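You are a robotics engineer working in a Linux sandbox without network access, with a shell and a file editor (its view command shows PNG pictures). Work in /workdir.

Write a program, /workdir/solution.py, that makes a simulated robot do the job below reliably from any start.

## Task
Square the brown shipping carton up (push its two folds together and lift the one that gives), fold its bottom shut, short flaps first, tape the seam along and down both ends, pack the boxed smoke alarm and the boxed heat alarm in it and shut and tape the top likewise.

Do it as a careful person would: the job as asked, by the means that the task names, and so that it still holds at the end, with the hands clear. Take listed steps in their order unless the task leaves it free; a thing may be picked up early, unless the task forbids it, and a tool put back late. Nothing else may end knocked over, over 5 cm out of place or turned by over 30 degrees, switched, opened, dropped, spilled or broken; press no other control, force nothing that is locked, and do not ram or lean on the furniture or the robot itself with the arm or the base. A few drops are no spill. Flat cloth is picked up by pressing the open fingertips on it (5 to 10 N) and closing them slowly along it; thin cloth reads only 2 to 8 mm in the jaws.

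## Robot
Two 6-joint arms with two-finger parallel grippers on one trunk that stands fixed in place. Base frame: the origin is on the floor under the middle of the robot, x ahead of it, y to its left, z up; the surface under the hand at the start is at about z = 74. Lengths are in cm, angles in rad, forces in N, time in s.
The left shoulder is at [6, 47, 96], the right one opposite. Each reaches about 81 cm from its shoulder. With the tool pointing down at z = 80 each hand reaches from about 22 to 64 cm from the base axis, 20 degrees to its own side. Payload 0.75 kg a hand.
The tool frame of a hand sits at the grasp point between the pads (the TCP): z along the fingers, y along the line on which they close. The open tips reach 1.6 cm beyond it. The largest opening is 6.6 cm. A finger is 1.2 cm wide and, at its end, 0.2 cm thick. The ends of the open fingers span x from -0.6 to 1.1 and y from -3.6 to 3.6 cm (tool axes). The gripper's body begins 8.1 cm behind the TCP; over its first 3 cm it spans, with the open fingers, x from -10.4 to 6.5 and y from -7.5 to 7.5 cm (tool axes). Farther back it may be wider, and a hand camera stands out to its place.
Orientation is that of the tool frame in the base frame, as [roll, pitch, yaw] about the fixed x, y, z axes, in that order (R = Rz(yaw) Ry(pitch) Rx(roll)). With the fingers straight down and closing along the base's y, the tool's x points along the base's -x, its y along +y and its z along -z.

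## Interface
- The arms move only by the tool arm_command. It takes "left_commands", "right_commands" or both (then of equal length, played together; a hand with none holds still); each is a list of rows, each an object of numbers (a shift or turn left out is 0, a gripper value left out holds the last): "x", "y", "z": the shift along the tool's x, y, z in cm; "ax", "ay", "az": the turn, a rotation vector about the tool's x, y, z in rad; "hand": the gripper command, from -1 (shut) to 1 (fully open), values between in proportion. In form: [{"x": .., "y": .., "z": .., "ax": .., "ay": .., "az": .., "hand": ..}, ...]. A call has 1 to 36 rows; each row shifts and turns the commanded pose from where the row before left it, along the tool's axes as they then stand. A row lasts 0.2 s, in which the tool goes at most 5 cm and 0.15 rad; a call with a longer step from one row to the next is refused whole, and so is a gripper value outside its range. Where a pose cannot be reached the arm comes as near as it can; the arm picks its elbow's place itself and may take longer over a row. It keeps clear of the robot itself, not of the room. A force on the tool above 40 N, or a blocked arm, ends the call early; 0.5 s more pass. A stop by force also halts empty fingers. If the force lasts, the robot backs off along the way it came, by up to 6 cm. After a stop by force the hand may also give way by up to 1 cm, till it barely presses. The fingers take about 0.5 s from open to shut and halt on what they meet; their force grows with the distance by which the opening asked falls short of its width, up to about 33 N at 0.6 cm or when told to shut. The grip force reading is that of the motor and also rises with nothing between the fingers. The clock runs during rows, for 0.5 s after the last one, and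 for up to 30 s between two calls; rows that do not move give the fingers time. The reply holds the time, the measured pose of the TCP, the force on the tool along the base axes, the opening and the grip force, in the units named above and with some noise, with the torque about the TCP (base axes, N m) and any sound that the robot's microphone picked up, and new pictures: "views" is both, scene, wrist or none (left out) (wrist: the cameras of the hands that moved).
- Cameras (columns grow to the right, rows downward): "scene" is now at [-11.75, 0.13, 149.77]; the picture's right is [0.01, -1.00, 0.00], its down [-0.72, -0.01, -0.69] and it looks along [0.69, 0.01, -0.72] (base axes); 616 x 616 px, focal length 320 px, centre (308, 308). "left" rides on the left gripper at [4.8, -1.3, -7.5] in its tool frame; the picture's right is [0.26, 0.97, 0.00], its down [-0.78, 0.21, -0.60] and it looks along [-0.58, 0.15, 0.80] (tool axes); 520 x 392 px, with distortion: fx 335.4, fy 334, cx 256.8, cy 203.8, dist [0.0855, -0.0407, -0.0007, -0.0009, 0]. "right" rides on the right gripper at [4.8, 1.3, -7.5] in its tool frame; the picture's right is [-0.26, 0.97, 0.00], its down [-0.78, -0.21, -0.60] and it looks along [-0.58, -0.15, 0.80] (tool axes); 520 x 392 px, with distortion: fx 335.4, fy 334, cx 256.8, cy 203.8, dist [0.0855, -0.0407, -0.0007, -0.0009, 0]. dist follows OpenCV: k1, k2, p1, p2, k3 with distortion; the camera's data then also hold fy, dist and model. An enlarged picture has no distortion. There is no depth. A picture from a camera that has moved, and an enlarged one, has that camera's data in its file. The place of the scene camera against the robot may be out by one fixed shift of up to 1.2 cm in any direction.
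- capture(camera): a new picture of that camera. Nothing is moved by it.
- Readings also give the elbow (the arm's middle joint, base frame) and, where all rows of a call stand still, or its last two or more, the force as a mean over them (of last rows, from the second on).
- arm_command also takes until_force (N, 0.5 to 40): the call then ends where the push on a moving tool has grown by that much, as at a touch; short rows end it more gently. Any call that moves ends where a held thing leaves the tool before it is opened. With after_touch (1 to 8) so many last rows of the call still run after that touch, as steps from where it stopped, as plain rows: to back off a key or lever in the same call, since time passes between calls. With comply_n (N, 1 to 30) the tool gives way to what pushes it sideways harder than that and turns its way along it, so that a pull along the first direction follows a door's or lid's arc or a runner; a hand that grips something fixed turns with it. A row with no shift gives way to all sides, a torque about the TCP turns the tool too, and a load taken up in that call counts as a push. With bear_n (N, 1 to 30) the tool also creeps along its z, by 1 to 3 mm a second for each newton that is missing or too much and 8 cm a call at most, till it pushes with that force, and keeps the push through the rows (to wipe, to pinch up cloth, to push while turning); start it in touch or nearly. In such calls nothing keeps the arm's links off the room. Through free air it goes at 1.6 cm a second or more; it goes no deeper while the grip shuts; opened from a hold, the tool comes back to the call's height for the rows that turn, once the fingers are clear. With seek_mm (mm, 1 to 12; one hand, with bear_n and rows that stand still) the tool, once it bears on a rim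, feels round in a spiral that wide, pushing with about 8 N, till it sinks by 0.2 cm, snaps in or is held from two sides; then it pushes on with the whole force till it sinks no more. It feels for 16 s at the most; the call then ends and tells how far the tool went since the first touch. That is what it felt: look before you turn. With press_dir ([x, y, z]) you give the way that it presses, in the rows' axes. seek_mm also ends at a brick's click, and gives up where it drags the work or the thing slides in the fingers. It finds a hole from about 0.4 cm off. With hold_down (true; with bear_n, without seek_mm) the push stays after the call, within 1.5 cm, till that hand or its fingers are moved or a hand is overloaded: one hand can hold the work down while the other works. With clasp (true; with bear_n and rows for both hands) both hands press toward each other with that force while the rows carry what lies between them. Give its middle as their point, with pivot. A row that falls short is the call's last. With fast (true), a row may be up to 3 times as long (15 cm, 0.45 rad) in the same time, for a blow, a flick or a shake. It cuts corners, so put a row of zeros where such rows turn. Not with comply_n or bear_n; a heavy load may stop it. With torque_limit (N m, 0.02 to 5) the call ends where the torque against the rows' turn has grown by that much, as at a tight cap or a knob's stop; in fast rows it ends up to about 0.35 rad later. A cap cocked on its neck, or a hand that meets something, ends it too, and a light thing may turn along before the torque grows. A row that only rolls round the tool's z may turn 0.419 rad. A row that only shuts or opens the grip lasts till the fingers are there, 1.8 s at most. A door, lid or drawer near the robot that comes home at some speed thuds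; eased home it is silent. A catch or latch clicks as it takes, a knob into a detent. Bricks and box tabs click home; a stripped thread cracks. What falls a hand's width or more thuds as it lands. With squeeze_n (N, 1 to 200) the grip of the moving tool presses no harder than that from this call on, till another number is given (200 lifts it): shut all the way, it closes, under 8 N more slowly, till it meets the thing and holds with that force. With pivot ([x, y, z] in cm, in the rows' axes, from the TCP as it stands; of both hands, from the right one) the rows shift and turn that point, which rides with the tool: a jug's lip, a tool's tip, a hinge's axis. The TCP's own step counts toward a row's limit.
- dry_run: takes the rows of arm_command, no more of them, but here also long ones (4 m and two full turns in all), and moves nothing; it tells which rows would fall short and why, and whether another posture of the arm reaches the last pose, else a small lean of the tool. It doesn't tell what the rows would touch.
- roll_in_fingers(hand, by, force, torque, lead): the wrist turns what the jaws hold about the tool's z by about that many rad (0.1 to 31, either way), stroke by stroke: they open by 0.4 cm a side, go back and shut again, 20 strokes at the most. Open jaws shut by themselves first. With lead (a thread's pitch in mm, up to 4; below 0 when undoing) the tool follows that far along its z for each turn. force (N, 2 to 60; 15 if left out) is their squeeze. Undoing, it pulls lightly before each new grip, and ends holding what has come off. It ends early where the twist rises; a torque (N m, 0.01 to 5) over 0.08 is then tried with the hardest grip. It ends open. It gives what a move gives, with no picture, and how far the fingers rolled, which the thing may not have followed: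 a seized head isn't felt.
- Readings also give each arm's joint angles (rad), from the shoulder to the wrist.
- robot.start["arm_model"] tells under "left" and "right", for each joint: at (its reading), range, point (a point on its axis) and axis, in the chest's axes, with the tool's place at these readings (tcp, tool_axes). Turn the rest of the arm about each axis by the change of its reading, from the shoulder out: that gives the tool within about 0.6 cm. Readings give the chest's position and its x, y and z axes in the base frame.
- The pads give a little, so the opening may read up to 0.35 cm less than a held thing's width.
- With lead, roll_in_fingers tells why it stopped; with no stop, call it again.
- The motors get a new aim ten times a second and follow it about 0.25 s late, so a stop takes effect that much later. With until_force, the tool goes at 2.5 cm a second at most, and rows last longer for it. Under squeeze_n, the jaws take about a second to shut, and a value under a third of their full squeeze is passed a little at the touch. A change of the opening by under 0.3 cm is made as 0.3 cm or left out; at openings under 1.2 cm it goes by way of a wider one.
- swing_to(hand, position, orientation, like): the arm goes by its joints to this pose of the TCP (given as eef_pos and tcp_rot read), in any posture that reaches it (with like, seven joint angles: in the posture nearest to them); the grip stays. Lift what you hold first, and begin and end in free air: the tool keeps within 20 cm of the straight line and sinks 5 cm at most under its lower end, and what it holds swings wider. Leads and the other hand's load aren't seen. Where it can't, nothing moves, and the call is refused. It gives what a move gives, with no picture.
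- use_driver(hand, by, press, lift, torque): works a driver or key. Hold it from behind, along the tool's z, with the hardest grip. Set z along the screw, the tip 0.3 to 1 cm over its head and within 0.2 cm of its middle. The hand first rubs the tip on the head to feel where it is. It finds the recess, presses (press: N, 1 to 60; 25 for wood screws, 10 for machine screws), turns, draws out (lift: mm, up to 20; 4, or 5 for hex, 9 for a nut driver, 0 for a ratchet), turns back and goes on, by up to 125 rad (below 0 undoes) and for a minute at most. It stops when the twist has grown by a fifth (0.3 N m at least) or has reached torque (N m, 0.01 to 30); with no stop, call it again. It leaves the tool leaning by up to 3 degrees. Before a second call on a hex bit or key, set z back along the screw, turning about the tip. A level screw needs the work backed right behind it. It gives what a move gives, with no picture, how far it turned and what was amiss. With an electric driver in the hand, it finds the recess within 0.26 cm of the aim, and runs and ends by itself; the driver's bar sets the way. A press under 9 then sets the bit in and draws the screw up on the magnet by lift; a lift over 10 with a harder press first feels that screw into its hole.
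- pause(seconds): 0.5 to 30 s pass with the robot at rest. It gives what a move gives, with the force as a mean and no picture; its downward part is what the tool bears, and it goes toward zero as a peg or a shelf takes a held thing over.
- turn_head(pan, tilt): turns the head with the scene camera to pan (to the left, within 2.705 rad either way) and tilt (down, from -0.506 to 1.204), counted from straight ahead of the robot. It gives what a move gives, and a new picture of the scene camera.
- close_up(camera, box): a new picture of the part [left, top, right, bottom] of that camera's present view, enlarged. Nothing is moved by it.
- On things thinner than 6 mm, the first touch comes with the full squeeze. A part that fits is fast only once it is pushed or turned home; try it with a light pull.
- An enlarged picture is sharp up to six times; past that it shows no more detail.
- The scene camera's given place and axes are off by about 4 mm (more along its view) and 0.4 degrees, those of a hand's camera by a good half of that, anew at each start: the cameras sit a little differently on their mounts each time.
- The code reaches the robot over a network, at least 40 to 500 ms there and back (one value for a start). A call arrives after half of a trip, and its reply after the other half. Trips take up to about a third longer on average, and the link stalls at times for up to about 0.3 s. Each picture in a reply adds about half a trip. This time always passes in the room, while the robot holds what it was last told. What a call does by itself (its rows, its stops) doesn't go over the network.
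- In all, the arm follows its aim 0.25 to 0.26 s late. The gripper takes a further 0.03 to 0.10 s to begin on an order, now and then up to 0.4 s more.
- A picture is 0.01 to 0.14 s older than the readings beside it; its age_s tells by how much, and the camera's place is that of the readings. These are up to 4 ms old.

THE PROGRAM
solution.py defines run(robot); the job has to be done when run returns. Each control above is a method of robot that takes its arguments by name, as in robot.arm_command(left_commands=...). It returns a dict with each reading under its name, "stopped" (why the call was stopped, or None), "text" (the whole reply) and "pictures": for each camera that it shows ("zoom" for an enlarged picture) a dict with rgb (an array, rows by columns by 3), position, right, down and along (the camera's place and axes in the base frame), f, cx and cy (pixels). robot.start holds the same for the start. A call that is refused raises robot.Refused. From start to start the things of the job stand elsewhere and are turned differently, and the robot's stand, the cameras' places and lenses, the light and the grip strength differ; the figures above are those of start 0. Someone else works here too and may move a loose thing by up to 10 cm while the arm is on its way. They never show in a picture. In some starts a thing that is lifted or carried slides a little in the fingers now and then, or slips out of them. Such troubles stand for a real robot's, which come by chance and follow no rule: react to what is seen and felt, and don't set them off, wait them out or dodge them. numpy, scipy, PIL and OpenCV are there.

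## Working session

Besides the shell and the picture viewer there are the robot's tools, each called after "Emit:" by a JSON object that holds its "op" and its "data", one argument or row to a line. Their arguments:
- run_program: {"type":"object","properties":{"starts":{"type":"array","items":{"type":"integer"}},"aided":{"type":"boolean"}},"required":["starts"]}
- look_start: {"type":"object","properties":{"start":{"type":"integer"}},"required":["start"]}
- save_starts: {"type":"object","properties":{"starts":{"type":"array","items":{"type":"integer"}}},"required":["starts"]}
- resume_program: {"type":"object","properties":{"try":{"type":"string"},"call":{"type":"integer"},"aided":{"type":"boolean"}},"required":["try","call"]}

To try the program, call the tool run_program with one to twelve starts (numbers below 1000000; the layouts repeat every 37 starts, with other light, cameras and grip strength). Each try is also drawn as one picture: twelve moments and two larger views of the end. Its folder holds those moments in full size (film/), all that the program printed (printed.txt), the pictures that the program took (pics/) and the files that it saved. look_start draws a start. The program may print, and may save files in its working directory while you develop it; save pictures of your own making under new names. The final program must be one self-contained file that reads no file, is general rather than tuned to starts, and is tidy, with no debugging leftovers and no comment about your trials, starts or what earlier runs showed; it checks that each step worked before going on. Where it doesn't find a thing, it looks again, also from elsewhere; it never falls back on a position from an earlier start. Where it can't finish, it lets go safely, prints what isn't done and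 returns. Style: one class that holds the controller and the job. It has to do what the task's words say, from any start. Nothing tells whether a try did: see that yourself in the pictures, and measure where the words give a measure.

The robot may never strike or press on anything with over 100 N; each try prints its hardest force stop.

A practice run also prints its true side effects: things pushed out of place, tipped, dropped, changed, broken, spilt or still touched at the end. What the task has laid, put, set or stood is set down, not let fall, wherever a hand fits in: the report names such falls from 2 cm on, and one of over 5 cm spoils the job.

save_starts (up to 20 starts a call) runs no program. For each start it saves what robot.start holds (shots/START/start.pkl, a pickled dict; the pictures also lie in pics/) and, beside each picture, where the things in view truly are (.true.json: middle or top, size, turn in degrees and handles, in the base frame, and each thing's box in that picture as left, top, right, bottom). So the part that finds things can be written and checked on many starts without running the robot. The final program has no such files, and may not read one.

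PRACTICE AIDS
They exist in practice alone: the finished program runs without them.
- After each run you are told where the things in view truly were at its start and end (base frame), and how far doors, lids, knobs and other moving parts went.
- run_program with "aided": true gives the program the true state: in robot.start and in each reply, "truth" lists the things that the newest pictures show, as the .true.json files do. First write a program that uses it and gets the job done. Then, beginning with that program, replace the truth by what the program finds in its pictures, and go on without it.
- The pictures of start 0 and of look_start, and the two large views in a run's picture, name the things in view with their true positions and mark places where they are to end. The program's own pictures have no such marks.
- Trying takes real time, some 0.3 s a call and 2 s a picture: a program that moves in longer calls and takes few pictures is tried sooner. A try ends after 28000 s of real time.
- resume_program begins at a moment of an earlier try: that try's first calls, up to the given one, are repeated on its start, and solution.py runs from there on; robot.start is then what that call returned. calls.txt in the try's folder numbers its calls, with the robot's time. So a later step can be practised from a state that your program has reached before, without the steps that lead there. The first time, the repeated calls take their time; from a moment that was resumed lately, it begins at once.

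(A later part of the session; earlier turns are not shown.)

```bash
cd /workdir && awk '/5 taping the bottom/,/6 turning/' runs/165_start170/log.txt | cut -c1-150 | head -120
```

```text
== 203 t=329 5 taping the bottom
204 seen carton (37.2 -5.4 94.8|-0) 0.91 76.21  ERR 0.34 0.15 -0.4 | (36.8 -5.5 88.9|0) wall 90 B 87 87 50 46 T - -0 - -
207 still (37.2 -5.4 94.8|-0) (37.2 -5.4 94.8|-0) 600.31 601.09 0.90  
209 slide moved [ 6.05 10.64 -1.68] [ -5.57 -10.54  -1.5 ]  
213 seen carton (37.3 -14.3 94.8|51) 0.87 54.91  ERR 0.08 0.19 2.3 | (37.2 -14.5 88.9|49) wall 90 B 87 87 50 45 T - -0 1 -
216 still (37.3 -14.3 94.8|51) (37.2 -14.3 94.8|51) 488.37 488.76 0.72  
217 held shut [-0.72  7.8   0.49]  
219 seen tape gun (46.7 -47.9 74.0|5) 0.89  ERR -0.66 0.89 0.4
220 seen carton (38.1 -12.5 94.8|48) 0.51 63.24  ERR -0.15 0.73 -0.2 | (38.2 -13.2 88.9|48) wall 90 B 90 - 86 87 T 0 - 1 4
223 q arrival 0.51 [0.38 0.2  0.27]  
225 still (46.7 -47.9 74.0|5) (46.8 -47.8 74.0|5) 88.47 89.11 0.85  
226 q arrival 0.19 [0.08 0.17 0.02]  
234 gun held [-5.02 -1.69  3.27] [ 0.   -3.68 -0.  ] 0.48  
237 q arrival 1.59 [ 0.62 -1.02  1.06]  
239 roll [-13.4  -4.7  -5. ] [0.24 0.55 0.25] rip 
    TRUE -13.45 -3.91 tilt 2 X 0.07 c -0.17
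241 roll [-12.9  -1.5  -5. ] [-0.08  0.07 -0.03] rip 
    TRUE -13.54 -0.99 tilt 3 X -0.21 c -0.44
243 roll [-12.8   0.   -5. ] [0.33 0.78 0.51] rip 
244 roll [-12.8   0.4  -5. ] [0.52 1.47 0.83]  
245 roll [-12.8   0.8  -5. ] [0.67 4.7  0.62]  
246 roll [-9.6  1.6 -5. ] [-0.44 -0.34 -0.44]  
247 roll [-2.4  1.1 -5. ] [-0.16 -0.3  -0.03] rip, rip 
    TRUE -3.05 1.78 tilt -2 X -0.01 c -0.10
248 on top  
253 roll [ 9.6  1.1 35. ] [ 0.23 -0.08  0.41] rip, rip, rip, rip, rip 
    TRUE 9.95 1.74 tilt 38 X 0.08 c 0.24
255 roll [11.5  1.5 50. ] [ 0.1   0.88 -0.62]  
    TRUE 12.81 0.94 tilt 52 X -0.37 c 0.12
257 roll [12.3  1.5 56. ] [ 0.07  0.94 -0.91]  
258 roll [12.8  1.5 56. ] [ 0.09  0.88 -0.98]  
258 far edge  
259 roll [12.9 -2.2 65. ] [ 0.47 -0.2   0.78] rip 
    TRUE 13.48 -1.42 tilt 62 X 0.97 c 1.07
261 roll [12.7 -5.1 65. ] [ 0.7  -0.06  1.31] rip 
    TRUE 13.48 -3.79 tilt 63 X 1.15 c 1.15
263 roll [12.6 -6.4 56. ] [ 0.62 -0.05  1.08]  
    TRUE 13.45 -5.18 tilt 54 X 1.11 c 0.94
265 roll [12.6 -6.4 48. ] [0.63 0.02 0.89]  
    TRUE 13.61 -5.20 tilt 46 X 1.12 c 0.87
267 roll [12.6 -6.4 44. ] [0.73 0.12 0.87] snap 
    TRUE 13.50 -5.10 tilt 42 X 1.34 c 0.94
269 roll [15.6  6.  30. ] [ 0.25 -0.36  0.44]  
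275 q arrival 0.94 [0.   0.93 0.17]  
279 q down [76.74  0.19  0.97  6.1 ]  
280 q down [76.49  0.13 -2.51  6.4 ]  
281 q down [76.28  0.12 -3.53  8.1 ]  
282 q down [76.15  0.19 -1.73  8.2 ]  
283 q down [76.02  0.26  0.05  6.6 ]  
284 q down [75.97  0.4   3.65 12.2 ]  
285 q down [75.93  0.55  6.11 15.9 ]  
290 seen carton (38.6 -12.8 94.8|52) 0.89 54.75  ERR 0.27 0.11 2.2 | (38.3 -13.0 88.9|50) wall 90 B 90 - 90 89 T - - 1 -
291 taped 0.59  
293 seen tape gun (47.2 -47.4 74.0|6) 0.89  ERR -0.61 0.93 -0.1
== 293 t=479 6 turning the carton over
```

```bash
cd /workdir && sed -n 1,215p src/e_job.py
```

```text
    # ------------------------------------------------------------------------ the boxes

    @staticmethod
    def on_box(place, grasp, height=0.0, jaw=0.0, weight=BOX_WEIGHT):
        """The aim for a grasp, which is given in the box's frame, with the box that high over the place."""
        return Aim(place.at(*grasp.pos) + height * UP, place.rot @ grasp.rot, jaw, np.r_[weight * UP, 0, 0, 0])

    def other_boxes(self, name):
        return [self.seen[other][1] for other in self.unpacked if other != name]

    def plan_parking(self, box, others, slot):
        """The hand, the grasp and the place in the slot with which a box is moved most easily."""
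        best = None
        for hand, yaw, lean, tilt in product(SIDE, (0, 180), range(-50, 51, 10), (0, -8, 8)):
            grasp = Aim(vec(0, 0, BOX[2] - 1.8), rz(yaw) @ rx(tilt) @ ry(lean) @ DOWN)
            aim = self.on_box(box, grasp)
            taking = joint_margin(hand, [aim, aim.shifted(12 * UP)])
            if taking < 0.1:
                continue
            points = outline_at(aim)
            room = min([clearance(points, other, BOX) for other in others] + [points[:, 2].min() - TABLE])
            beyond = points[points[:, 2] < TABLE + 28, 0].max() - max(box.origin[0] + 4, 54)
            for place in (Place(slot, 90), Place(slot, -90)):
                margin = min(taking, joint_margin(hand, [self.on_box(place, grasp, h) for h in (0, 7)]))
                cost = (abs(lean) + 4 * abs(tilt) + 4 * max(beyond, 0) + 40 * max(1.5 - room, 0)
                        + 100 * max(0.4 - margin, 0))
                if margin > 0.1 and (best is None or cost < best[0]):
                    best = cost, hand, grasp, place
        if best is None:
            raise Trouble("a box is out of reach")
        return best[1:]

    def take_box(self, name, box, hand, grasp):
        """Takes a box, aiming by the hand's own camera at the last; gives the place that it had."""
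        self.astray.add(name)
        self.travel(**{hand: self.on_box(box, grasp, 9, OPEN, 0)})
        place = box
        for _ in range(2):
            self.move(**{hand: self.on_box(place, grasp, 6, OPEN, 0)})
            self.settle(hand)
            place, share = self.look_from(hand).fit(self.seen[name][0], place)
            self.note("q wrist", box.local(place.origin), place.yaw - box.yaw, share)
            if share < 0.4 or place.distance(box) > 4.5 or abs(place.yaw - box.yaw) > 15:
                raise Trouble(f"the {name} has been moved")
            if place.distance(box) < 2:
                break
        self.move(1.0, **{hand: self.on_box(place, grasp, 4.5, OPEN, 0)})
        self.settle(hand)
        self.move(1.0, **{hand: self.on_box(place, grasp, 0, OPEN, 0)})
        self.check_arrival(hand)
        self.grip(hand, BOX[1] - 0.2, lambda: self.carry_box(hand, grasp, place, 14))
        return place

    def carry_box(self, hand, grasp, place, height):
        self.travel(**{hand: self.on_box(place, grasp, height)})
        self.set_down(hand, grasp, place)

    def set_down(self, hand, grasp, place):
        self.move(1.0, **{hand: self.on_box(place, grasp, 1.0)})
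        self.settle(hand)
        self.move(0.5, **{hand: self.on_box(place, grasp, -0.3, weight=0)})
        self.release(hand)
        self.move(2.0, **{hand: self.on_box(place, grasp, 7, OPEN, 0)})

    @staticmethod
    def at_side(hand, box, posture, spot, gap=0.0, push=0.0):
        """The back of a shut finger on a side of a fallen box; the spot is y and z in the box's frame."""
        end = SIDE[hand] * np.sign(sin(box.yaw))
        rot = rz(wrap(box.yaw - 90, 180)) @ leaning(hand, 36, *posture)
        return Aim.touching(box.at(end * (BOX[0] / 2 + gap), *spot), rot, TIP, 0,
                            push * (0.1 * UP - end * box.rot[:, 0]))

    def plan_tipping(self, box, others):
        """How much room the hands have to raise the box's end that is toward y, and their best postures."""
        def room(hand, posture):
            aims = [self.at_side(hand, box, posture, spot, gap) for spot in (*TIPPING, (0, 24)) for gap in (0, 5)]
            points = np.vstack([outline_at(aim, 0) for aim in aims])
            gaps = [clearance(points, other, BOX) for other in others] + [clearance(points, *DECK_BLOCK) - 0.5]
            return min(joint_margin(hand, aims), min(gaps) / 4)

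        postures = {hand: max(product((-115, 115), range(-20, 21, 10)), key=partial(room, hand)) for hand in SIDE}
        return min(room(hand, posture) for hand, posture in postures.items()), postures

    def tip_up(self, name, box):
        """Lifts a fallen box by one end, at best its top, so that it swings upright; slides it if it lies awkwardly."""
        for quarter in (0, 90, -90, 180):
            frame = Place(box.origin, box.yaw + quarter)
            room, postures = self.plan_tipping(frame, self.other_boxes(name))
            self.note("q tipping", quarter, room, postures, loud=True)
            if room > 0.12 and abs(sin(frame.yaw)) > 0.6:
                self.bands[name] = 0 if quarter else BAND
                return self.clasp(name, lambda *args: {hand: self.at_side(hand, frame, postures[hand], *args)
                                                       for hand in SIDE}, TIPPING, 12)
        _, y, z = box.origin
        spot = vec(4, np.copysign(12, y), z) if z > DECK - 1 else vec(38, min(y, 10), z)
        goal = Place(spot, 90 * round(box.yaw / 90))
        hand = "left" if y > 0 else "right"
        rot = box.toward(goal, 0.5).rot.T @ leaning(hand, 25, 0, -10)
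        self.drag(name, box, goal, {hand: ((0, 0, BOX[1]), rot)}, 2.5)

    def park(self, name):
        """Stands a box that has been found in the slot on the deck that is farther from the other box."""
        box, others = self.seen[name][1], self.other_boxes(name)
        slot = max(SLOTS, key=lambda slot: sum(np.linalg.norm(slot - other.origin) for other in others))
        hand, grasp, place = self.plan_parking(box, others, slot)
        box = self.take_box(name, box, hand, grasp)
        self.move(2.0, **{hand: self.on_box(box, grasp, DECK + 3 - box.origin[2])})
        self.carry_box(hand, grasp, place, 3)
        self.go_home(hand)
        self.astray.remove(name)

    def park_boxes(self):
        """Sees to it that the boxes that are not yet packed stand in the slots, out of the way of the carton."""
        def is_parked(box):
            return abs(sin(box.yaw)) > 0.95 and min(np.linalg.norm(box.origin - slot) for slot in SLOTS) < 3

        def turn_of(name):
            x, _, z = boxes[name].origin
            return z < DECK - 1, name in fallen, x

        for _ in range(9):
            fallen = {name: box for name in self.unpacked if (box := self.find_fallen(name))}
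            boxes = {name: fallen.get(name) or self.find_box(name) for name in self.unpacked}
            waiting = [name for name, box in boxes.items() if name in fallen or not is_parked(box)]
            if not waiting:
                return
            name = min(waiting, key=turn_of)
            if name in fallen:
                self.tip_up(name, boxes[name])
            else:
                self.park(name)
        raise Trouble("the boxes could not be set aside")

    def is_packed(self, name):
        """Whether the colour of a box's top shows inside the open carton."""
        self.centre("top")
        tops = self.carton.level(TABLE + 2 * BOARD + BOX[2])
        view = self.look(tops.origin, 18)
        spots = tops.origin + cuboid(range(-8, 9), range(-11, 12), [0]) @ tops.rot.T
        self.note("packed", name, np.sum(view.sample(view.evidence[BOXES[name]], spots) > 0.5))
        return np.sum(view.sample(view.evidence[BOXES[name]], spots) > 0.5) > 8

    def measure_box(self, name, grasp):
        """How a box sits in the right hand, which took it with that grasp."""
        view = self.look(self.aim["right"].pos - 3 * UP, 13)
        held, share = view.fit_grasp(self.seen[name][0], self.measured("right"), grasp)
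        self.note("box held", held.pos - grasp.pos, np.degrees(rotvec(held.rot @ grasp.rot.T)), share)
        if share < 0.2 or held.steps_to(grasp, 1.8, 0.15) > 1:
            raise Trouble(f"the {name} has slid in the fingers")
        return held

    def pack_box(self, name, along, grasp):
        """Stands a box in the carton, that far along the seam from its middle."""
        if self.is_packed(name):
            return
        self.park_boxes()
        box = self.seen[name][1]
        box = Place(box.origin, wrap(box.yaw - 90, 180) + 90)
        entry, place = (Place(self.carton.at(0, y, 0), self.carton.yaw + 90).level(TABLE + 2 * BOARD)
                        for y in (min(0.7 * along, 0), along))
        box = self.take_box(name, box, "right", grasp)
        self.move(2.0, right=self.on_box(box, grasp, 14))
        self.travel(right=self.on_box(entry, grasp, 22.7))
        grasp = self.measure_box(name, grasp)
        self.confirm("carton")
        self.move(1.5, right=[self.on_box(entry, grasp, 14), self.on_box(place, grasp, 12)])
        self.settle("right")
        self.note("over", self.tool_point("right", np.zeros(3)))
        self.set_down("right", grasp, place)
        self.move(right=self.on_box(entry, grasp, 18, OPEN, 0))
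        self.go_home("right")
        if not self.is_packed(name):
            raise Trouble(f"the {name} is not in the carton")

    def pack(self):
        self.persist(self.spread_long_flaps)
        self.persist(self.park_boxes)
        for along, offset, lean in ((5.7, 0, 20), (-5.7, 1.7, 0)):
            name = max(self.unpacked, key=lambda name: self.seen[name][1].origin[0])
            grasp = Aim(vec(offset, 0, BOX[2] - 1.5), rz(-90) @ leaning("right", lean))
            self.persist(self.pack_box, name, along, grasp, tries=8)
            self.unpacked.remove(name)
            self.astray.discard(name)

    # ------------------------------------------------------------------------ squaring up

    def drag_flat(self, flat, angle, goal):
        """Slides the flat carton with both hands, which turns it too, or else with the one that reaches it."""
        def reaches(hand, spot, rot):
            aim = Aim.touching(flat.at(*spot), flat.rot @ rot, LOWER_CORNER)
            return joint_margin(hand, [aim, aim.shifted(14 * UP)]) > 0.1

        contacts = {hand: ((-2, 11 * side - 1, 1.3), leaning(hand, 30)) for hand, side in SIDE.items()}
        if not all(reaches(hand, *contacts[hand]) for hand in SIDE):
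            contacts = {hand: ((-2, -1, 1.3), rot) for hand, (spot, rot) in contacts.items()
                        if reaches(hand, spot, rot)}
        if not contacts:
            raise Trouble("the flat carton is out of reach")
        self.drag("carton", flat, goal, contacts, 2.5 + WIDTH * sin(angle))

    def lay_out(self):
        """Brings the carton, unless it is well open, to where both hands get at its folds."""
        goal = Place(vec(38, max(-12, self.gun_home.origin[1] + 37.5), TABLE), 0)
        for _ in range(7):
            tube, angle = self.find_tube()
            if angle > 35 or tube.distance(goal) < 2 + angle / 4 and abs(tube.yaw) < 5 + angle / 4:
                return tube, angle
            self.drag_flat(tube, angle, goal)
        raise Trouble("the flat carton could not be laid out")

    @staticmethod
    def at_fold(hand, fold, across, height, force=(0, 0, 0), lean=27):
        """Shut fingertips that far from the left fold and over the table."""
        return Aim.touching(fold.at(0, -across, height), fold.rot @ leaning(hand, lean), UPPER_CORNER, 0,
```

```bash
cd /workdir && cat src/c_motion.py
```

```text
class CartonPacker:
    """The controller of both arms, and the job."""

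    def __init__(self, robot):
        self.robot = robot
        self.reply = robot.start
        self.aim, self.commanded, self.loaded, self.heading, self.trim = {}, {}, {}, {}, {}
        self.jaw = {hand: None for hand in SIDE}
        self.correction = np.zeros(6)  # of the scene camera: a shift and a turn
        self.offset = {hand: np.zeros(6) for hand in SIDE}  # of the joints, from what they read
        self.table_tint = np.zeros(3)
        self.overview = None
        self.gripping, self.put_back = None, None  # the hand that has a box or the gun, and how to be rid of it
        self.seen = {}  # the shape and place of each thing when it was last found
        self.carton = None
        self.unpacked = list(BOXES)
        self.astray = set()  # the things that were reached for and not set down
        self.bands = dict.fromkeys(BOXES, BAND)  # none shows at the top of a box that stands on a side
        self.gun_home, self.gun_grasp = None, GUN_GRASP
        self.rises = cycle((0.78, 0.68, 0.86, 0.6))  # heights at which to try the right fold
        self.heard = []
        self.tail = TAIL  # the height down to which to roll on the far wall
        self.taped = set()  # the ends that have had a whole strip
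        for hand in SIDE:
            self.restart_from(hand, self.reading(hand))

    # ------------------------------------------------------------------------ motion

    def reading(self, hand):
        rot = Rotation.from_euler("xyz", self.reply[hand + "_tcp_rot"]).as_matrix()
        return Aim(np.array(self.reply[hand + "_eef_pos"], float), rot)

    def measured(self, hand):
        return offset_pose(hand, self.reading(hand), self.offset[hand])

    def tool_point(self, hand, tip):
        pose = self.measured(hand)
        return pose.pos + pose.rot @ tip

    def miss(self, hand):
        """How far the hand reads off its aim."""
        return self.measured(hand).pos - self.aim[hand].pos

    def opening(self, hand):
        return self.reply[hand + "_gripper_width"]

    def restart_from(self, hand, pose):
        self.commanded[hand], self.aim[hand] = pose, offset_pose(hand, pose, self.offset[hand])
        self.loaded[hand] = inverse(hand, pose.pos, pose.rot) + self.offset[hand]
        self.heading[hand], self.trim[hand] = np.zeros(6), np.zeros(6)

    def command_for(self, hand, aim):
        """The pose to command so that the soft, sticky joints come to rest at the aim."""
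        q = inverse(hand, aim.pos, aim.rot)
        pos, rot, jacobian = forward(hand, q)
        if np.linalg.norm(pos - aim.pos) > 1.5:
            raise Trouble(f"the {hand} hand cannot reach {aim.pos.round()}")
        lever = jacobian.T @ np.r_[UP, np.cross(-0.1 * rot[:, 2], UP)]
        loaded = q + (jacobian.T @ aim.wrench + SAG * lever) / STIFFNESS
        self.heading[hand] = np.clip(self.heading[hand] + (loaded - self.loaded[hand]) / 0.002, -1, 1)
        self.loaded[hand] = loaded
        friction = FRICTION + SHOULDER_FRICTION * abs(lever[1]) * np.eye(6)[1]
        q = loaded + friction * self.heading[hand] + self.trim[hand] - self.offset[hand]
        low = JOINT_LOW + vec(0, 0, 0.22, 0, -0.1, 0)
        return Aim(*forward(hand, np.clip(q, low + 0.01, JOINT_HIGH - 0.01))[:2], aim.jaw)

    def play(self, steps):
        """Runs one row per aim; `steps` has a list of equal length for each moving hand."""
        hands = list(steps)
        poses, sources = [[self.commanded[hand] for hand in hands]], []
        for index, aims in enumerate(zip(*steps.values())):
            before, after = poses[-1], [self.command_for(hand, aim) for hand, aim in zip(hands, aims)]
            parts = max(a.steps_to(b, 4.9, 0.145) for a, b in zip(before, after))
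            poses += [[a.toward(b, (i + 1) / parts) for a, b in zip(before, after)] for i in range(parts)]
            sources += [index] * parts
        for first in range(0, len(sources), 36):
            chunk = poses[first:first + 37]
            self.reply = self.robot.arm_command(**{
                hand + "_commands": [self.row(hand, a[i], b[i]) for a, b in zip(chunk, chunk[1:])]
                for i, hand in enumerate(hands)})
            self.heard += re.findall("rip|snap", "".join(re.findall("heard:.*", self.reply["text"])))
            if self.reply["stopped"] or "out of reach" in self.reply["text"]:
                row = re.search(r"row (\d+)", self.reply["stopped"] or "")
                done = sources[min(first + int(row.group(1)), len(sources) - 1)] if row else 0
                rest = {hand: aims[done:] for hand, aims in steps.items()}
                return self.after_stop(rest)
            self.commanded.update(zip(hands, chunk[-1]))
        self.aim.update({hand: aims[-1] for hand, aims in steps.items()})

    def after_stop(self, rest):
        """Goes on if the jaws merely lost touch with something that they were pushing."""
        reason, aims = self.reply["stopped"], dict(self.aim)
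        for hand in SIDE if reason else rest:
            self.restart_from(hand, self.reading(hand))
            self.jaw[hand] = None
        if not reason or "left the tool" not in reason:
            raise Trouble(reason or "a pose was out of reach")
        if self.gripping and f"({self.gripping} hand)" in reason:
            self.gripping = None
            raise Trouble("a thing slipped out of the fingers")
        count = len(next(iter(rest.values())))
        self.play({hand: rest.get(hand, [aims[hand]] * count) for hand in SIDE})

    def row(self, hand, before, after):
        values = np.r_[(after.pos - before.pos) @ before.rot, rotvec(before.rot.T @ after.rot)]
        row = dict(zip(("x", "y", "z", "ax", "ay", "az"), values.tolist()))
        if after.jaw is not None and after.jaw != self.jaw[hand]:
            self.jaw[hand] = after.jaw
            row["hand"] = 2 * after.jaw / OPEN - 1
        return row

    def move(self, speed=3.0, **ways):
        """Takes hands in straight lines, side by side, through an aim or a list of aims each."""
        ways = {hand: [self.aim[hand]] + (way if isinstance(way, list) else [way]) for hand, way in ways.items()}
        steps = {hand: [] for hand in ways}
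        for leg in range(1, min(map(len, ways.values()))):
            count = max(way[leg - 1].steps_to(way[leg], speed, 0.04 + 0.03 * speed) for way in ways.values())
            for hand, way in ways.items():
                steps[hand] += [way[leg - 1].toward(way[leg], (i + 1) / count) for i in range(count)]
        self.play(steps)

    def move_both(self, pairs, speed=3.0):
        self.move(speed, **{hand: [pair[hand] for pair in pairs] for hand in pairs[0]})

    def travel(self, **goals):
        """Takes hands by their joints to far poses, never lower than the line from start to goal."""
        ends = {hand: [inverse(hand, aim.pos, aim.rot) for aim in (self.aim[hand], goal)]
                for hand, goal in goals.items()}
        count = 2 + int(max((np.abs(b - a) * vec(15, 13, 11, 8, 8, 7.5)).max() for a, b in ends.values()))
        outline, shares, steps = hand_outline(OPEN), np.linspace(0, 1, count + 1), {}
        for hand, (start, end) in ends.items():
            poses = [forward(hand, start + share * (end - start))[:2] for share in shares]
            lows = np.array([pos[2] + (outline @ rot[2]).min() for pos, rot in poses])
            lifts = np.maximum(lows[0] + shares * (lows[-1] - lows[0]) - lows, 0)
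            steps[hand] = [self.aim[hand].toward(goals[hand], share)._replace(pos=pos + lift * UP, rot=rot)
                           for share, (pos, rot), lift in zip(shares, poses, lifts)][1:]
        self.play(steps)

    def settle(self, *hands, limit=1.7):
        """Trims the commands until hands in free air read what they are aimed at."""
        self.check_arrival(*hands, limit=limit)
        for _ in range(3):
            off = [hand for hand in hands if np.linalg.norm(self.miss(hand)) > 0.15]
            if not off:
                return
            for hand in off:
                aim, pose = self.aim[hand], self.measured(hand)
                error = inverse(hand, aim.pos, aim.rot) - inverse(hand, pose.pos, pose.rot)
                self.trim[hand] = np.clip(self.trim[hand] + 0.8 * error, -0.04, 0.04)
                self.heading[hand] = np.where(np.abs(error) > 0.0015, np.sign(error), self.heading[hand])
            self.play({hand: [self.aim[hand]] for hand in off})

    def check_arrival(self, *hands, limit=1.7):
        for hand in hands:
            self.note("q arrival", np.linalg.norm(self.miss(hand)), self.miss(hand))
            if np.linalg.norm(self.miss(hand)) > limit:
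                raise Trouble(f"the {hand} hand ran into something")

    def felt(self, hand):
        """The force on the hand beyond the one it is aimed to exert, judged by how its joints are bent."""
        aim, pose = self.aim[hand], self.measured(hand)
        q = inverse(hand, pose.pos, pose.rot)
        bent = q - inverse(hand, aim.pos, aim.rot)
        return np.linalg.lstsq(forward(hand, q)[2][:3].T / STIFFNESS[:, None], bent, rcond=None)[0]

    def touch_down(self, *hands):
        """Lowers hands until both their motors and their lag tell of a touch, and aims them at where they rest."""
        def rests(hand):
            force = self.reply[hand + "_force"][2]
            lags = self.felt(hand)[2] > 5 or self.miss(hand)[2] > 0.45
            return force > friction.setdefault(hand, force) + 2.5 and lags

        free, friction = hands, {}
        for _ in range(18):
            self.move(0.11, **{hand: self.aim[hand].shifted(-0.2 * UP) for hand in free})
            self.note("q down", *[np.r_[self.tool_point(hand, TIP)[2], self.miss(hand)[2], self.felt(hand)[2], self.reply[hand + "_force"][2]] for hand in hands])
            free = [hand for hand in free if not rests(hand)]
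            if not free:
                self.aim.update({hand: self.aim[hand].shifted(self.miss(hand)[2] * UP) for hand in hands})
                return
        raise Trouble("a hand found nothing to rest on")

    def grip(self, hand, width, put_back):
        self.play({hand: [self.aim[hand]._replace(jaw=0)] * 3})
        if abs(self.opening(hand) - width) > 0.6:
            raise Trouble(f"the {hand} hand missed what it was to take")
        self.gripping, self.put_back = hand, put_back

    def release(self, hand, jaw=OPEN):
        self.gripping = None
        self.play({hand: [self.aim[hand]._replace(jaw=jaw)] * 3})

    def lift(self, height, *hands):
        """Takes the push off and then raises hands straight up from where they are."""
        relaxed = {hand: self.aim[hand].slack()._replace(pos=self.measured(hand).pos) for hand in hands}
        self.move(2.0, **{hand: [aim, aim.shifted(height * UP)] for hand, aim in relaxed.items()})

    def drag(self, name, start, goal, contacts, hover):
        """Slides a thing under open fingertips; `contacts` has each hand's point and axes in the thing's frame."""
        def pressing(place, heights, press=0.0):
            aims = {}
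            for (hand, (spot, rot)), height in zip(contacts.items(), np.broadcast_to(heights, len(contacts))):
                pull = 0.4 * unit(goal.at(*spot) - start.at(*spot) + 0.01)
                aims[hand] = Aim.touching(place.at(*spot) + height * UP, place.rot @ rot, LOWER_CORNER, OPEN,
                                          press * (pull - UP))
            return aims

        self.travel(**pressing(start, 14))
        self.move(**pressing(start, hover))
        self.settle(*contacts)
        self.confirm(name)
        self.move(0.5, **pressing(start, 0.6))
        self.touch_down(*contacts)
        levels = [min(self.aim[hand].pos[2] - aim.pos[2], 0.1) for hand, aim in pressing(start, 0).items()]
        self.move_both([pressing(start.toward(goal, share), levels, 9) for share in np.linspace(0, 1, 5)], 1.2)
        self.lift(16, *contacts)
        self.go_home(*contacts)

    def clasp(self, name, clasping, way, squeeze):
        """Carries a thing between both hands; `clasping` gives their aims for a stage of the way, a gap and a push."""
        def raised(stage, gap, height):
            return {hand: aim.shifted(height * UP) for hand, aim in clasping(stage, gap).items()}

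        first, last = way[0], way[-1]
        self.travel(**raised(first, 5, 16))
        self.move(**raised(first, 4.5, 10))
        self.confirm(name)
        self.move(2.0, **clasping(first, 3))
        self.settle(*SIDE)
        self.confirm(name)
        self.move_both([clasping(first)] + [clasping(stage, 0, squeeze) for stage in way], 1.2)
        self.note("clasped")
        self.move_both([clasping(last), clasping(last, 3)], 1.0)
        self.move(**raised(last, 6, 16))
        self.go_home(*SIDE)

    def swing(self, hand, pose):
        """Takes a hand in free air to a pose by the robot's own means, after which its command is known exactly."""
        joints = np.insert(inverse(hand, pose.pos, pose.rot) * JOINT_SIGN[hand], 2, 0)
        try:
            self.reply = self.robot.swing_to(hand=hand, position=pose.pos.tolist(), like=joints.tolist(),
                                             orientation=Rotation.from_matrix(pose.rot).as_euler("xyz").tolist())
        except self.robot.Refused as refusal:
            raise Trouble(f"the {hand} arm found no way") from refusal
        self.restart_from(hand, pose)

    def go_home(self, *hands):
        for hand in hands:
            self.trim[hand] = np.zeros(6)
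        self.travel(**{hand: HOME[hand] for hand in hands})

    def rise(self, hand, pose, level):
        """Takes a hand up from a pose to that level, or as far as its arm reaches."""
        way = [pose.shifted(height * UP) for height in np.arange(0, max(level - pose.pos[2], 5), 2)]
        with suppress(Trouble):
            self.move(2.5, **{hand: way[:1] + list(takewhile(lambda aim: joint_margin(hand, [aim]) > -0.05, way))})

    def retreat(self, hand):
        """Lets go of whatever a hand touches and takes it out of the way."""
        self.trim[hand] = np.zeros(6)
        eased = self.measured(hand).shifted(0.3 * UP)
        opened = eased._replace(jaw=min(self.opening(hand) + 2.5, OPEN))
        backed = opened.shifted(-3 * opened.rot[:, 2])
        for aims in ([eased, eased, opened, opened], [backed]):
            with suppress(Trouble):
                self.move(2.0, **{hand: aims})
        self.rise(hand, backed, 110)
        try:
            self.go_home(hand)
        except Trouble:
            self.swing(hand, HOME[hand])

    def clear_hands(self):
        """Puts back what is held and takes both hands out of the way."""
        holder = self.gripping
        if holder and self.opening(holder) > 1:
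            self.rise(holder, self.measured(holder), 118)
            self.retreat(OTHER[holder])
            with suppress(Trouble):
                self.put_back()
        self.gripping = None
        for hand in SIDE:
            if np.linalg.norm(self.measured(hand).pos - HOME[hand].pos) > 3:
                self.retreat(hand)

    def persist(self, action, *args, tries=4):
        """Does something that begins by looking, and begins it again if it goes wrong."""
        for _ in range(tries - 1):
            try:
                return action(*args)
            except Trouble as trouble:
                self.note("retry", action.__name__, trouble, loud=True)
                self.clear_hands()
        return action(*args)
```

```bash
cd /workdir && sed -n '/^57 seen/,/^85 fallen/p' runs/165_start167/log.txt | cut -c1-220; sed -n 55,86p runs/165_start167/calls.txt; sed -n 1,200p src/a_head.py
```

```text
57 seen heat alarm (60.3 12.0 74.0|23) 0.73  ERR -0.43 0.14 -0.3
59 q arrival 0.19 [ 0.01  0.03 -0.19]  
62 q wrist [-0.39 -0.15  0.  ] 3.25 0.83  
63 q arrival 0.16 [-0.09  0.01 -0.13]  
66 q arrival 0.16 [ 0.14 -0.05 -0.07]  
  TEXT 69 left hand out of reach, approached as far as the arm can: row 2 (row 2: the arm is stretched; short by 1.2 cm 
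70 retry park_boxes a pose was out of reach  |  [39.8 -6.1 74.9] [ 38.9 -26.6  75.2] wall 2 B 0 -0 0 0 T 0 - 0 0
77 q arrival 3.01 [0.73 0.12 2.92]  
85 fallen heat alarm 0 (62.9 7.5 74.0|170) 0.70 0.42  
55 92.1 s close_up
56 92.7 s capture
57 93.5 s close_up
58 98.4 s arm_command
59 99.5 s arm_command
60 100.5 s arm_command
61 101.5 s arm_command
62 101.8 s close_up
63 103.3 s arm_command
64 104.3 s arm_command
65 105.4 s arm_command
66 107.4 s arm_command
67 109.1 s arm_command
68 111.3 s arm_command
69 112.6 s arm_command
70 113.0 s close_up
71 114.3 s arm_command
72 116.2 s arm_command
73 117.5 s arm_command
74 119.1 s arm_command
75 120.9 s arm_command
76 122.2 s arm_command
77 125.7 s arm_command
78 127.8 s arm_command
79 129.0 s arm_command
80 131.0 s arm_command
81 135.7 s arm_command
82 136.0 s capture
83 136.8 s close_up
84 137.4 s capture
85 138.1 s close_up
86 138.6 s capture
"""Erects a flat shipping carton, tapes its bottom, packs two boxed alarms and tapes its top.

Lengths are in cm, forces in N and angles in degrees, except for joint angles (rad).
A carton's frame has y along the seam, z up, and its origin in the middle of the
opening that faces up, level with the hinges of the short flaps.
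"""
import re
from contextlib import suppress
from functools import cache, partial
from itertools import cycle, product, takewhile
from typing import NamedTuple, Optional

import cv2
import numpy as np
from numpy.lib.stride_tricks import sliding_window_view
from scipy.optimize import least_squares, minimize
from scipy.spatial.transform import Rotation

SIDE = {"left": 1, "right": -1}
OTHER = {"left": "right", "right": "left"}
UP = np.array([0.0, 0.0, 1.0])
DOWN = np.diag([-1.0, 1.0, -1.0])  # fingers down, closing along y


class Trouble(Exception):
    """A step of the job did not work."""


def vec(*values):
    return np.array(values, float)


def unit(v):
    return v / np.linalg.norm(v)


def turn(rotvec):
    return Rotation.from_rotvec(rotvec).as_matrix()


def rotvec(rot):
    return Rotation.from_matrix(rot).as_rotvec()


def rx(angle):
    return turn([np.radians(angle), 0, 0])


def ry(angle):
    return turn([0, np.radians(angle), 0])


def rz(angle):
    return turn([0, 0, np.radians(angle)])


def sin(angle):
    return np.sin(np.radians(angle))


def cos(angle):
    return np.cos(np.radians(angle))


def wrap(angle, period=360):
    return (angle + period / 2) % period - period / 2


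class Place(NamedTuple):
    """An upright frame."""
    origin: np.ndarray
    yaw: float

    @property
    def rot(self):
        return rz(self.yaw)

    def at(self, x, y, z):
        return self.origin + self.rot @ vec(x, y, z)

    def local(self, point):
        return (point - self.origin) @ self.rot

    def raised(self, height):
        return Place(self.origin + height * UP, self.yaw)

    def level(self, z):
        return self.raised(z - self.origin[2])

    def toward(self, other, share):
        return Place(self.origin + share * (other.origin - self.origin),
                     self.yaw + share * (other.yaw - self.yaw))

    def distance(self, other):
        return np.linalg.norm((other.origin - self.origin)[:2])


class Frame(NamedTuple):
    """The frame of a thing that need not be upright."""
    origin: np.ndarray
    rot: np.ndarray

    @classmethod
    def held(cls, pose, grasp):
        """From the pose of the tool, and from its pose in the thing's frame."""
        rot = pose.rot @ grasp.rot.T
        return cls(pose.pos - rot @ grasp.pos, rot)

    def local(self, point):
        return (point - self.origin) @ self.rot


# ---------------------------------------------------------------------------- the arms

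SHOULDER = {"left": vec(6, 47, 96), "right": vec(6, -47, 96)}
JOINT_SIGN = {"left": vec(-1, 1, 1, -1, 1, -1), "right": np.ones(6)}
JOINT_LOW = vec(-3.054, -1.815, 0.035, -3.054, 0.1, -3.054)  # the wrist bends one way only
JOINT_HIGH = vec(3.054, 1.221, 3.106, 3.054, 2.199, 3.054)
UPPER_ARM, FOREARM, HAND = vec(5.96, 0, 30), 30.0, 19.98
STIFFNESS = vec(74, 270, 280, 74, 160, 11)  # N m / rad
FRICTION = vec(2.8, 0.6, 7.1, 3.8, 4.5, 2.6) / 1000  # rad by which a moving joint trails
SHOULDER_FRICTION = 0.029  # more of it, per metre that the hand reaches out
SAG = 9.2  # weight of the hand that the controller does not make up for
OPEN = 6.6


def forward(hand, q):
    """TCP position, tool axes and Jacobian (m, rad) at the joint angles q."""
    upper = turn([0, 0, q[0]]) @ turn([0, q[1], 0])
    lower = upper @ turn([0, q[2], 0])
    rolled = lower @ turn([0, 0, q[3]])
    rot = rolled @ turn([0, q[4], 0]) @ turn([0, 0, q[5]])
    elbow = SHOULDER[hand] + upper @ UPPER_ARM
    wrist = elbow + FOREARM * lower[:, 2]
    tcp = wrist + HAND * rot[:, 2]
    axes = np.array([UP, upper[:, 1], upper[:, 1], lower[:, 2], rolled[:, 1], rot[:, 2]])
    pivots = np.array([SHOULDER[hand]] * 2 + [elbow] + [wrist] * 3)
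    return tcp, rot, np.vstack([np.cross(axes, tcp - pivots).T / 100, axes.T])


def inverse(hand, pos, rot):
    """Joint angles for a pose; out of reach, the arm is stretched toward it."""
    wrist = pos - HAND * rot[:, 2] - SHOULDER[hand]
    upper, offset = np.linalg.norm(UPPER_ARM), np.arctan2(UPPER_ARM[0], UPPER_ARM[2])
    bend = np.arccos(np.clip((wrist @ wrist - upper ** 2 - FOREARM ** 2) / (2 * upper * FOREARM), -1, 1))
    waist = np.arctan2(wrist[1], wrist[0])
    shoulder = (np.arctan2(np.hypot(*wrist[:2]), wrist[2]) - offset
                - np.arctan2(FOREARM * np.sin(bend), upper + FOREARM * np.cos(bend)))
    rest = (turn([0, 0, waist]) @ turn([0, shoulder + bend + offset, 0])).T @ rot
    return vec(waist, shoulder, bend + offset, np.arctan2(rest[1, 2], rest[0, 2]),
               np.arccos(np.clip(rest[2, 2], -1, 1)), np.arctan2(rest[2, 1], -rest[2, 0]))


class Aim(NamedTuple):
    """A pose of the TCP, the opening, and the force and torque (N m) to exert there."""
    pos: np.ndarray
    rot: np.ndarray
    jaw: Optional[float] = None
    wrench: np.ndarray = np.zeros(6)

    @classmethod
    def touching(cls, point, rot, tip, jaw=None, force=(0, 0, 0)):
        """Puts the tool's point `tip` at `point` and pushes there with `force`."""
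        lever = rot @ tip
        return cls(point - lever, rot, jaw, np.r_[force, np.cross(lever, force) / 100])

    def shifted(self, shift):
        return self._replace(pos=self.pos + shift)

    def slack(self):
        return self._replace(wrench=np.zeros(6))

    def toward(self, other, share):
        return Aim(self.pos + share * (other.pos - self.pos),
                   self.rot @ turn(share * rotvec(self.rot.T @ other.rot)), other.jaw,
                   self.wrench + share * (other.wrench - self.wrench))

    def steps_to(self, other, shift, angle):
        """How many rows it takes to the other aim, with the push changing gently, too."""
        return max(1, int(np.ceil(max(np.linalg.norm(other.pos - self.pos) / shift,
                                      np.linalg.norm(rotvec(self.rot.T @ other.rot)) / angle,
                                      np.linalg.norm((other.wrench - self.wrench)[:3]) / 4))))


def offset_pose(hand, pose, offset):
    """Where the tool is if the joints stand that far from those of the pose."""
    return Aim(*forward(hand, inverse(hand, pose.pos, pose.rot) + offset)[:2])


def joint_margin(hand, aims):
    """How far (rad) the arm keeps from its limits and from being stretched along these aims."""
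    q = np.array([inverse(hand, aim.pos, aim.rot) for aim in aims])
    if len(q) > 1 and np.abs(np.diff(q, axis=0)).max() > np.pi:
        return -1.0
    return min((q - JOINT_LOW).min(), (JOINT_HIGH - q).min(), q[:, 2].min() - 0.3)


@cache
def hand_outline(jaw):
    """Points on the outside of the gripper, in its tool frame."""
```

```bash
cd /workdir && ls runs/165_start167 | head -40 | tr '\n' ' '; ls runs/165_start167/film; grep -n "out of reach" runs/*/log.txt | cut -c1-200 | tail -20; cat x15.py
```

```text
calls.txt cp_000_0_getting_ready.b64 cp_027_1_setting_the_boxes_aside.b64 film film.png g006_tip.json g006_tip.png g008_tip.json g008_tip.png g010_tip.json g010_tip.png g012_tip.json g012_tip.png g014_tip.json g014_tip.png g016_tip.json g016_tip.png g018_tip.json g018_tip.png g020_tip.json g020_tip.png g022_tip.json g022_tip.png g024_tip.json g024_tip.png g027_tape_gun.json g027_tape_gun.png g029_smoke_alarm.json g029_smoke_alarm.png g031_heat_alarm.json g031_heat_alarm.png g055_smoke_alarm.json g055_smoke_alarm.png g057_heat_alarm.json g057_heat_alarm.png g070_retry.json g070_retry.png g089_smoke_alarm.json g089_smoke_alarm.png g091_retry.json 00_0s.png
01_32s.png
02_68s.png
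03_98s.png
04_136s.png
05_157s.png
06_190s.png
07_216s.png
08_236s.png
09_238s.png
10_257s.png
11_266s.png
runs/136_start90/log.txt:93:  TEXT 197 right hand out of reach, approached as far as the arm can: row 4 (row 4: the arm would meet the robot's body; 
runs/136_start90/log.txt:94:198 retry tidy_gun a pose was out of reach  |  wall - B - - - 0 T - - - 0
runs/136_start90/log.txt:100:  TEXT 215 right hand out of reach, approached as far as the arm can: row 4 (row 4: the arm would meet the robot's body; 
runs/136_start90/log.txt:101:216 retry tidy_gun a pose was out of reach  |  wall - B - - - 0 T - - - 0
runs/136_start90/log.txt:107:  TEXT 232 right hand out of reach, approached as far as the arm can: row 4 (row 4: the arm would meet the robot's body; 
runs/136_start90/log.txt:108:FAILED Trouble('a pose was out of reach') ['custom:1849', 'persist:748', 'tidy_gun:1659', 'ready_gun:1485', 'relay_gun:1471', 'move:578', 'play:544', 'after_stop:555']
runs/137_start43/log.txt:104:  TEXT 196 right hand out of reach, approached as far as the arm can: row 3 (row 3: the arm would meet the robot's body; 
runs/137_start43/log.txt:105:197 retry tidy_gun a pose was out of reach  |  wall - B - 0 - 0 T - - - -
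runs/137_start43/log.txt:111:  TEXT 213 right hand out of reach, approached as far as the arm can: row 3 (row 3: the arm would meet the robot's body; 
runs/137_start43/log.txt:112:214 retry tidy_gun a pose was out of reach  |  wall - B - 0 - 0 T - - - -
runs/137_start43/log.txt:118:  TEXT 231 right hand out of reach, approached as far as the arm can: row 3 (row 3: the arm would meet the robot's body; 
runs/137_start43/log.txt:119:232 retry tidy_gun a pose was out of reach  |  wall - B - 0 - 0 T - - - -
runs/137_start43/log.txt:125:  TEXT 249 right hand out of reach, approached as far as the arm can: row 3 (row 3: the arm would meet the robot's body; 
runs/137_start43/log.txt:126:FAILED Trouble('a pose was out of reach') ['custom:1855', 'persist:753', 'tidy_gun:1665', 'ready_gun:1491', 'relay_gun:1477', 'move:583', 'play:549', 'after_stop:560']
runs/158_start132/log.txt:8:  TEXT 108 left hand out of reach, approached as far as the arm can: row 3 (row 3: the arm would meet the robot's body; s
runs/158_start132/log.txt:9:109 retry park_boxes a pose was out of reach  |  [39.7 -3.1 74.9] [ 43.7 -23.2  75.2] wall 2 B 0 -0 -0 0 T 0 - 0 0
runs/158_start132/log.txt:17:  TEXT 132 left hand out of reach, approached as far as the arm can: row 3 (row 3: the arm would meet the robot's body; s
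runs/158_start132/log.txt:18:FAILED Trouble('a pose was out of reach') ['custom:1922', 'persist:773', 'park_boxes:1057', 'park:1032', 'take_box:975', 'move:599', 'play:565', 'after_stop:576']
runs/165_start167/log.txt:38:  TEXT 69 left hand out of reach, approached as far as the arm can: row 2 (row 2: the arm is stretched; short by 1.2 cm 
runs/165_start167/log.txt:39:70 retry park_boxes a pose was out of reach  |  [39.8 -6.1 74.9] [ 38.9 -26.6  75.2] wall 2 B 0 -0 0 0 T 0 - 0 0
def custom(job):
    for h in SIDE: job.restart_from(h, job.reading(h)); job.jaw[h] = None
    job.carton = TAPING.level(HINGES['bottom'])
    log(job.reply['text'][:900], loud=True)
    job.note('begin', loud=True)
    K = true_carton(job.robot.T, job.carton).level(HINGES['bottom'])
    job.gun_grasp = Aim(vec(-5.05,-1.69,2.53), ry(-7.5) @ GUN_GRASP.rot)
    log('roller', K.local(job.tool_point('right', job.roller)), 'left', K.local(job.tool_point('left', TIP)), job.robot.T.get('red tape gun'), loud=True)
    job.robot.capture(camera='right'); job.robot.capture(camera='left')
```

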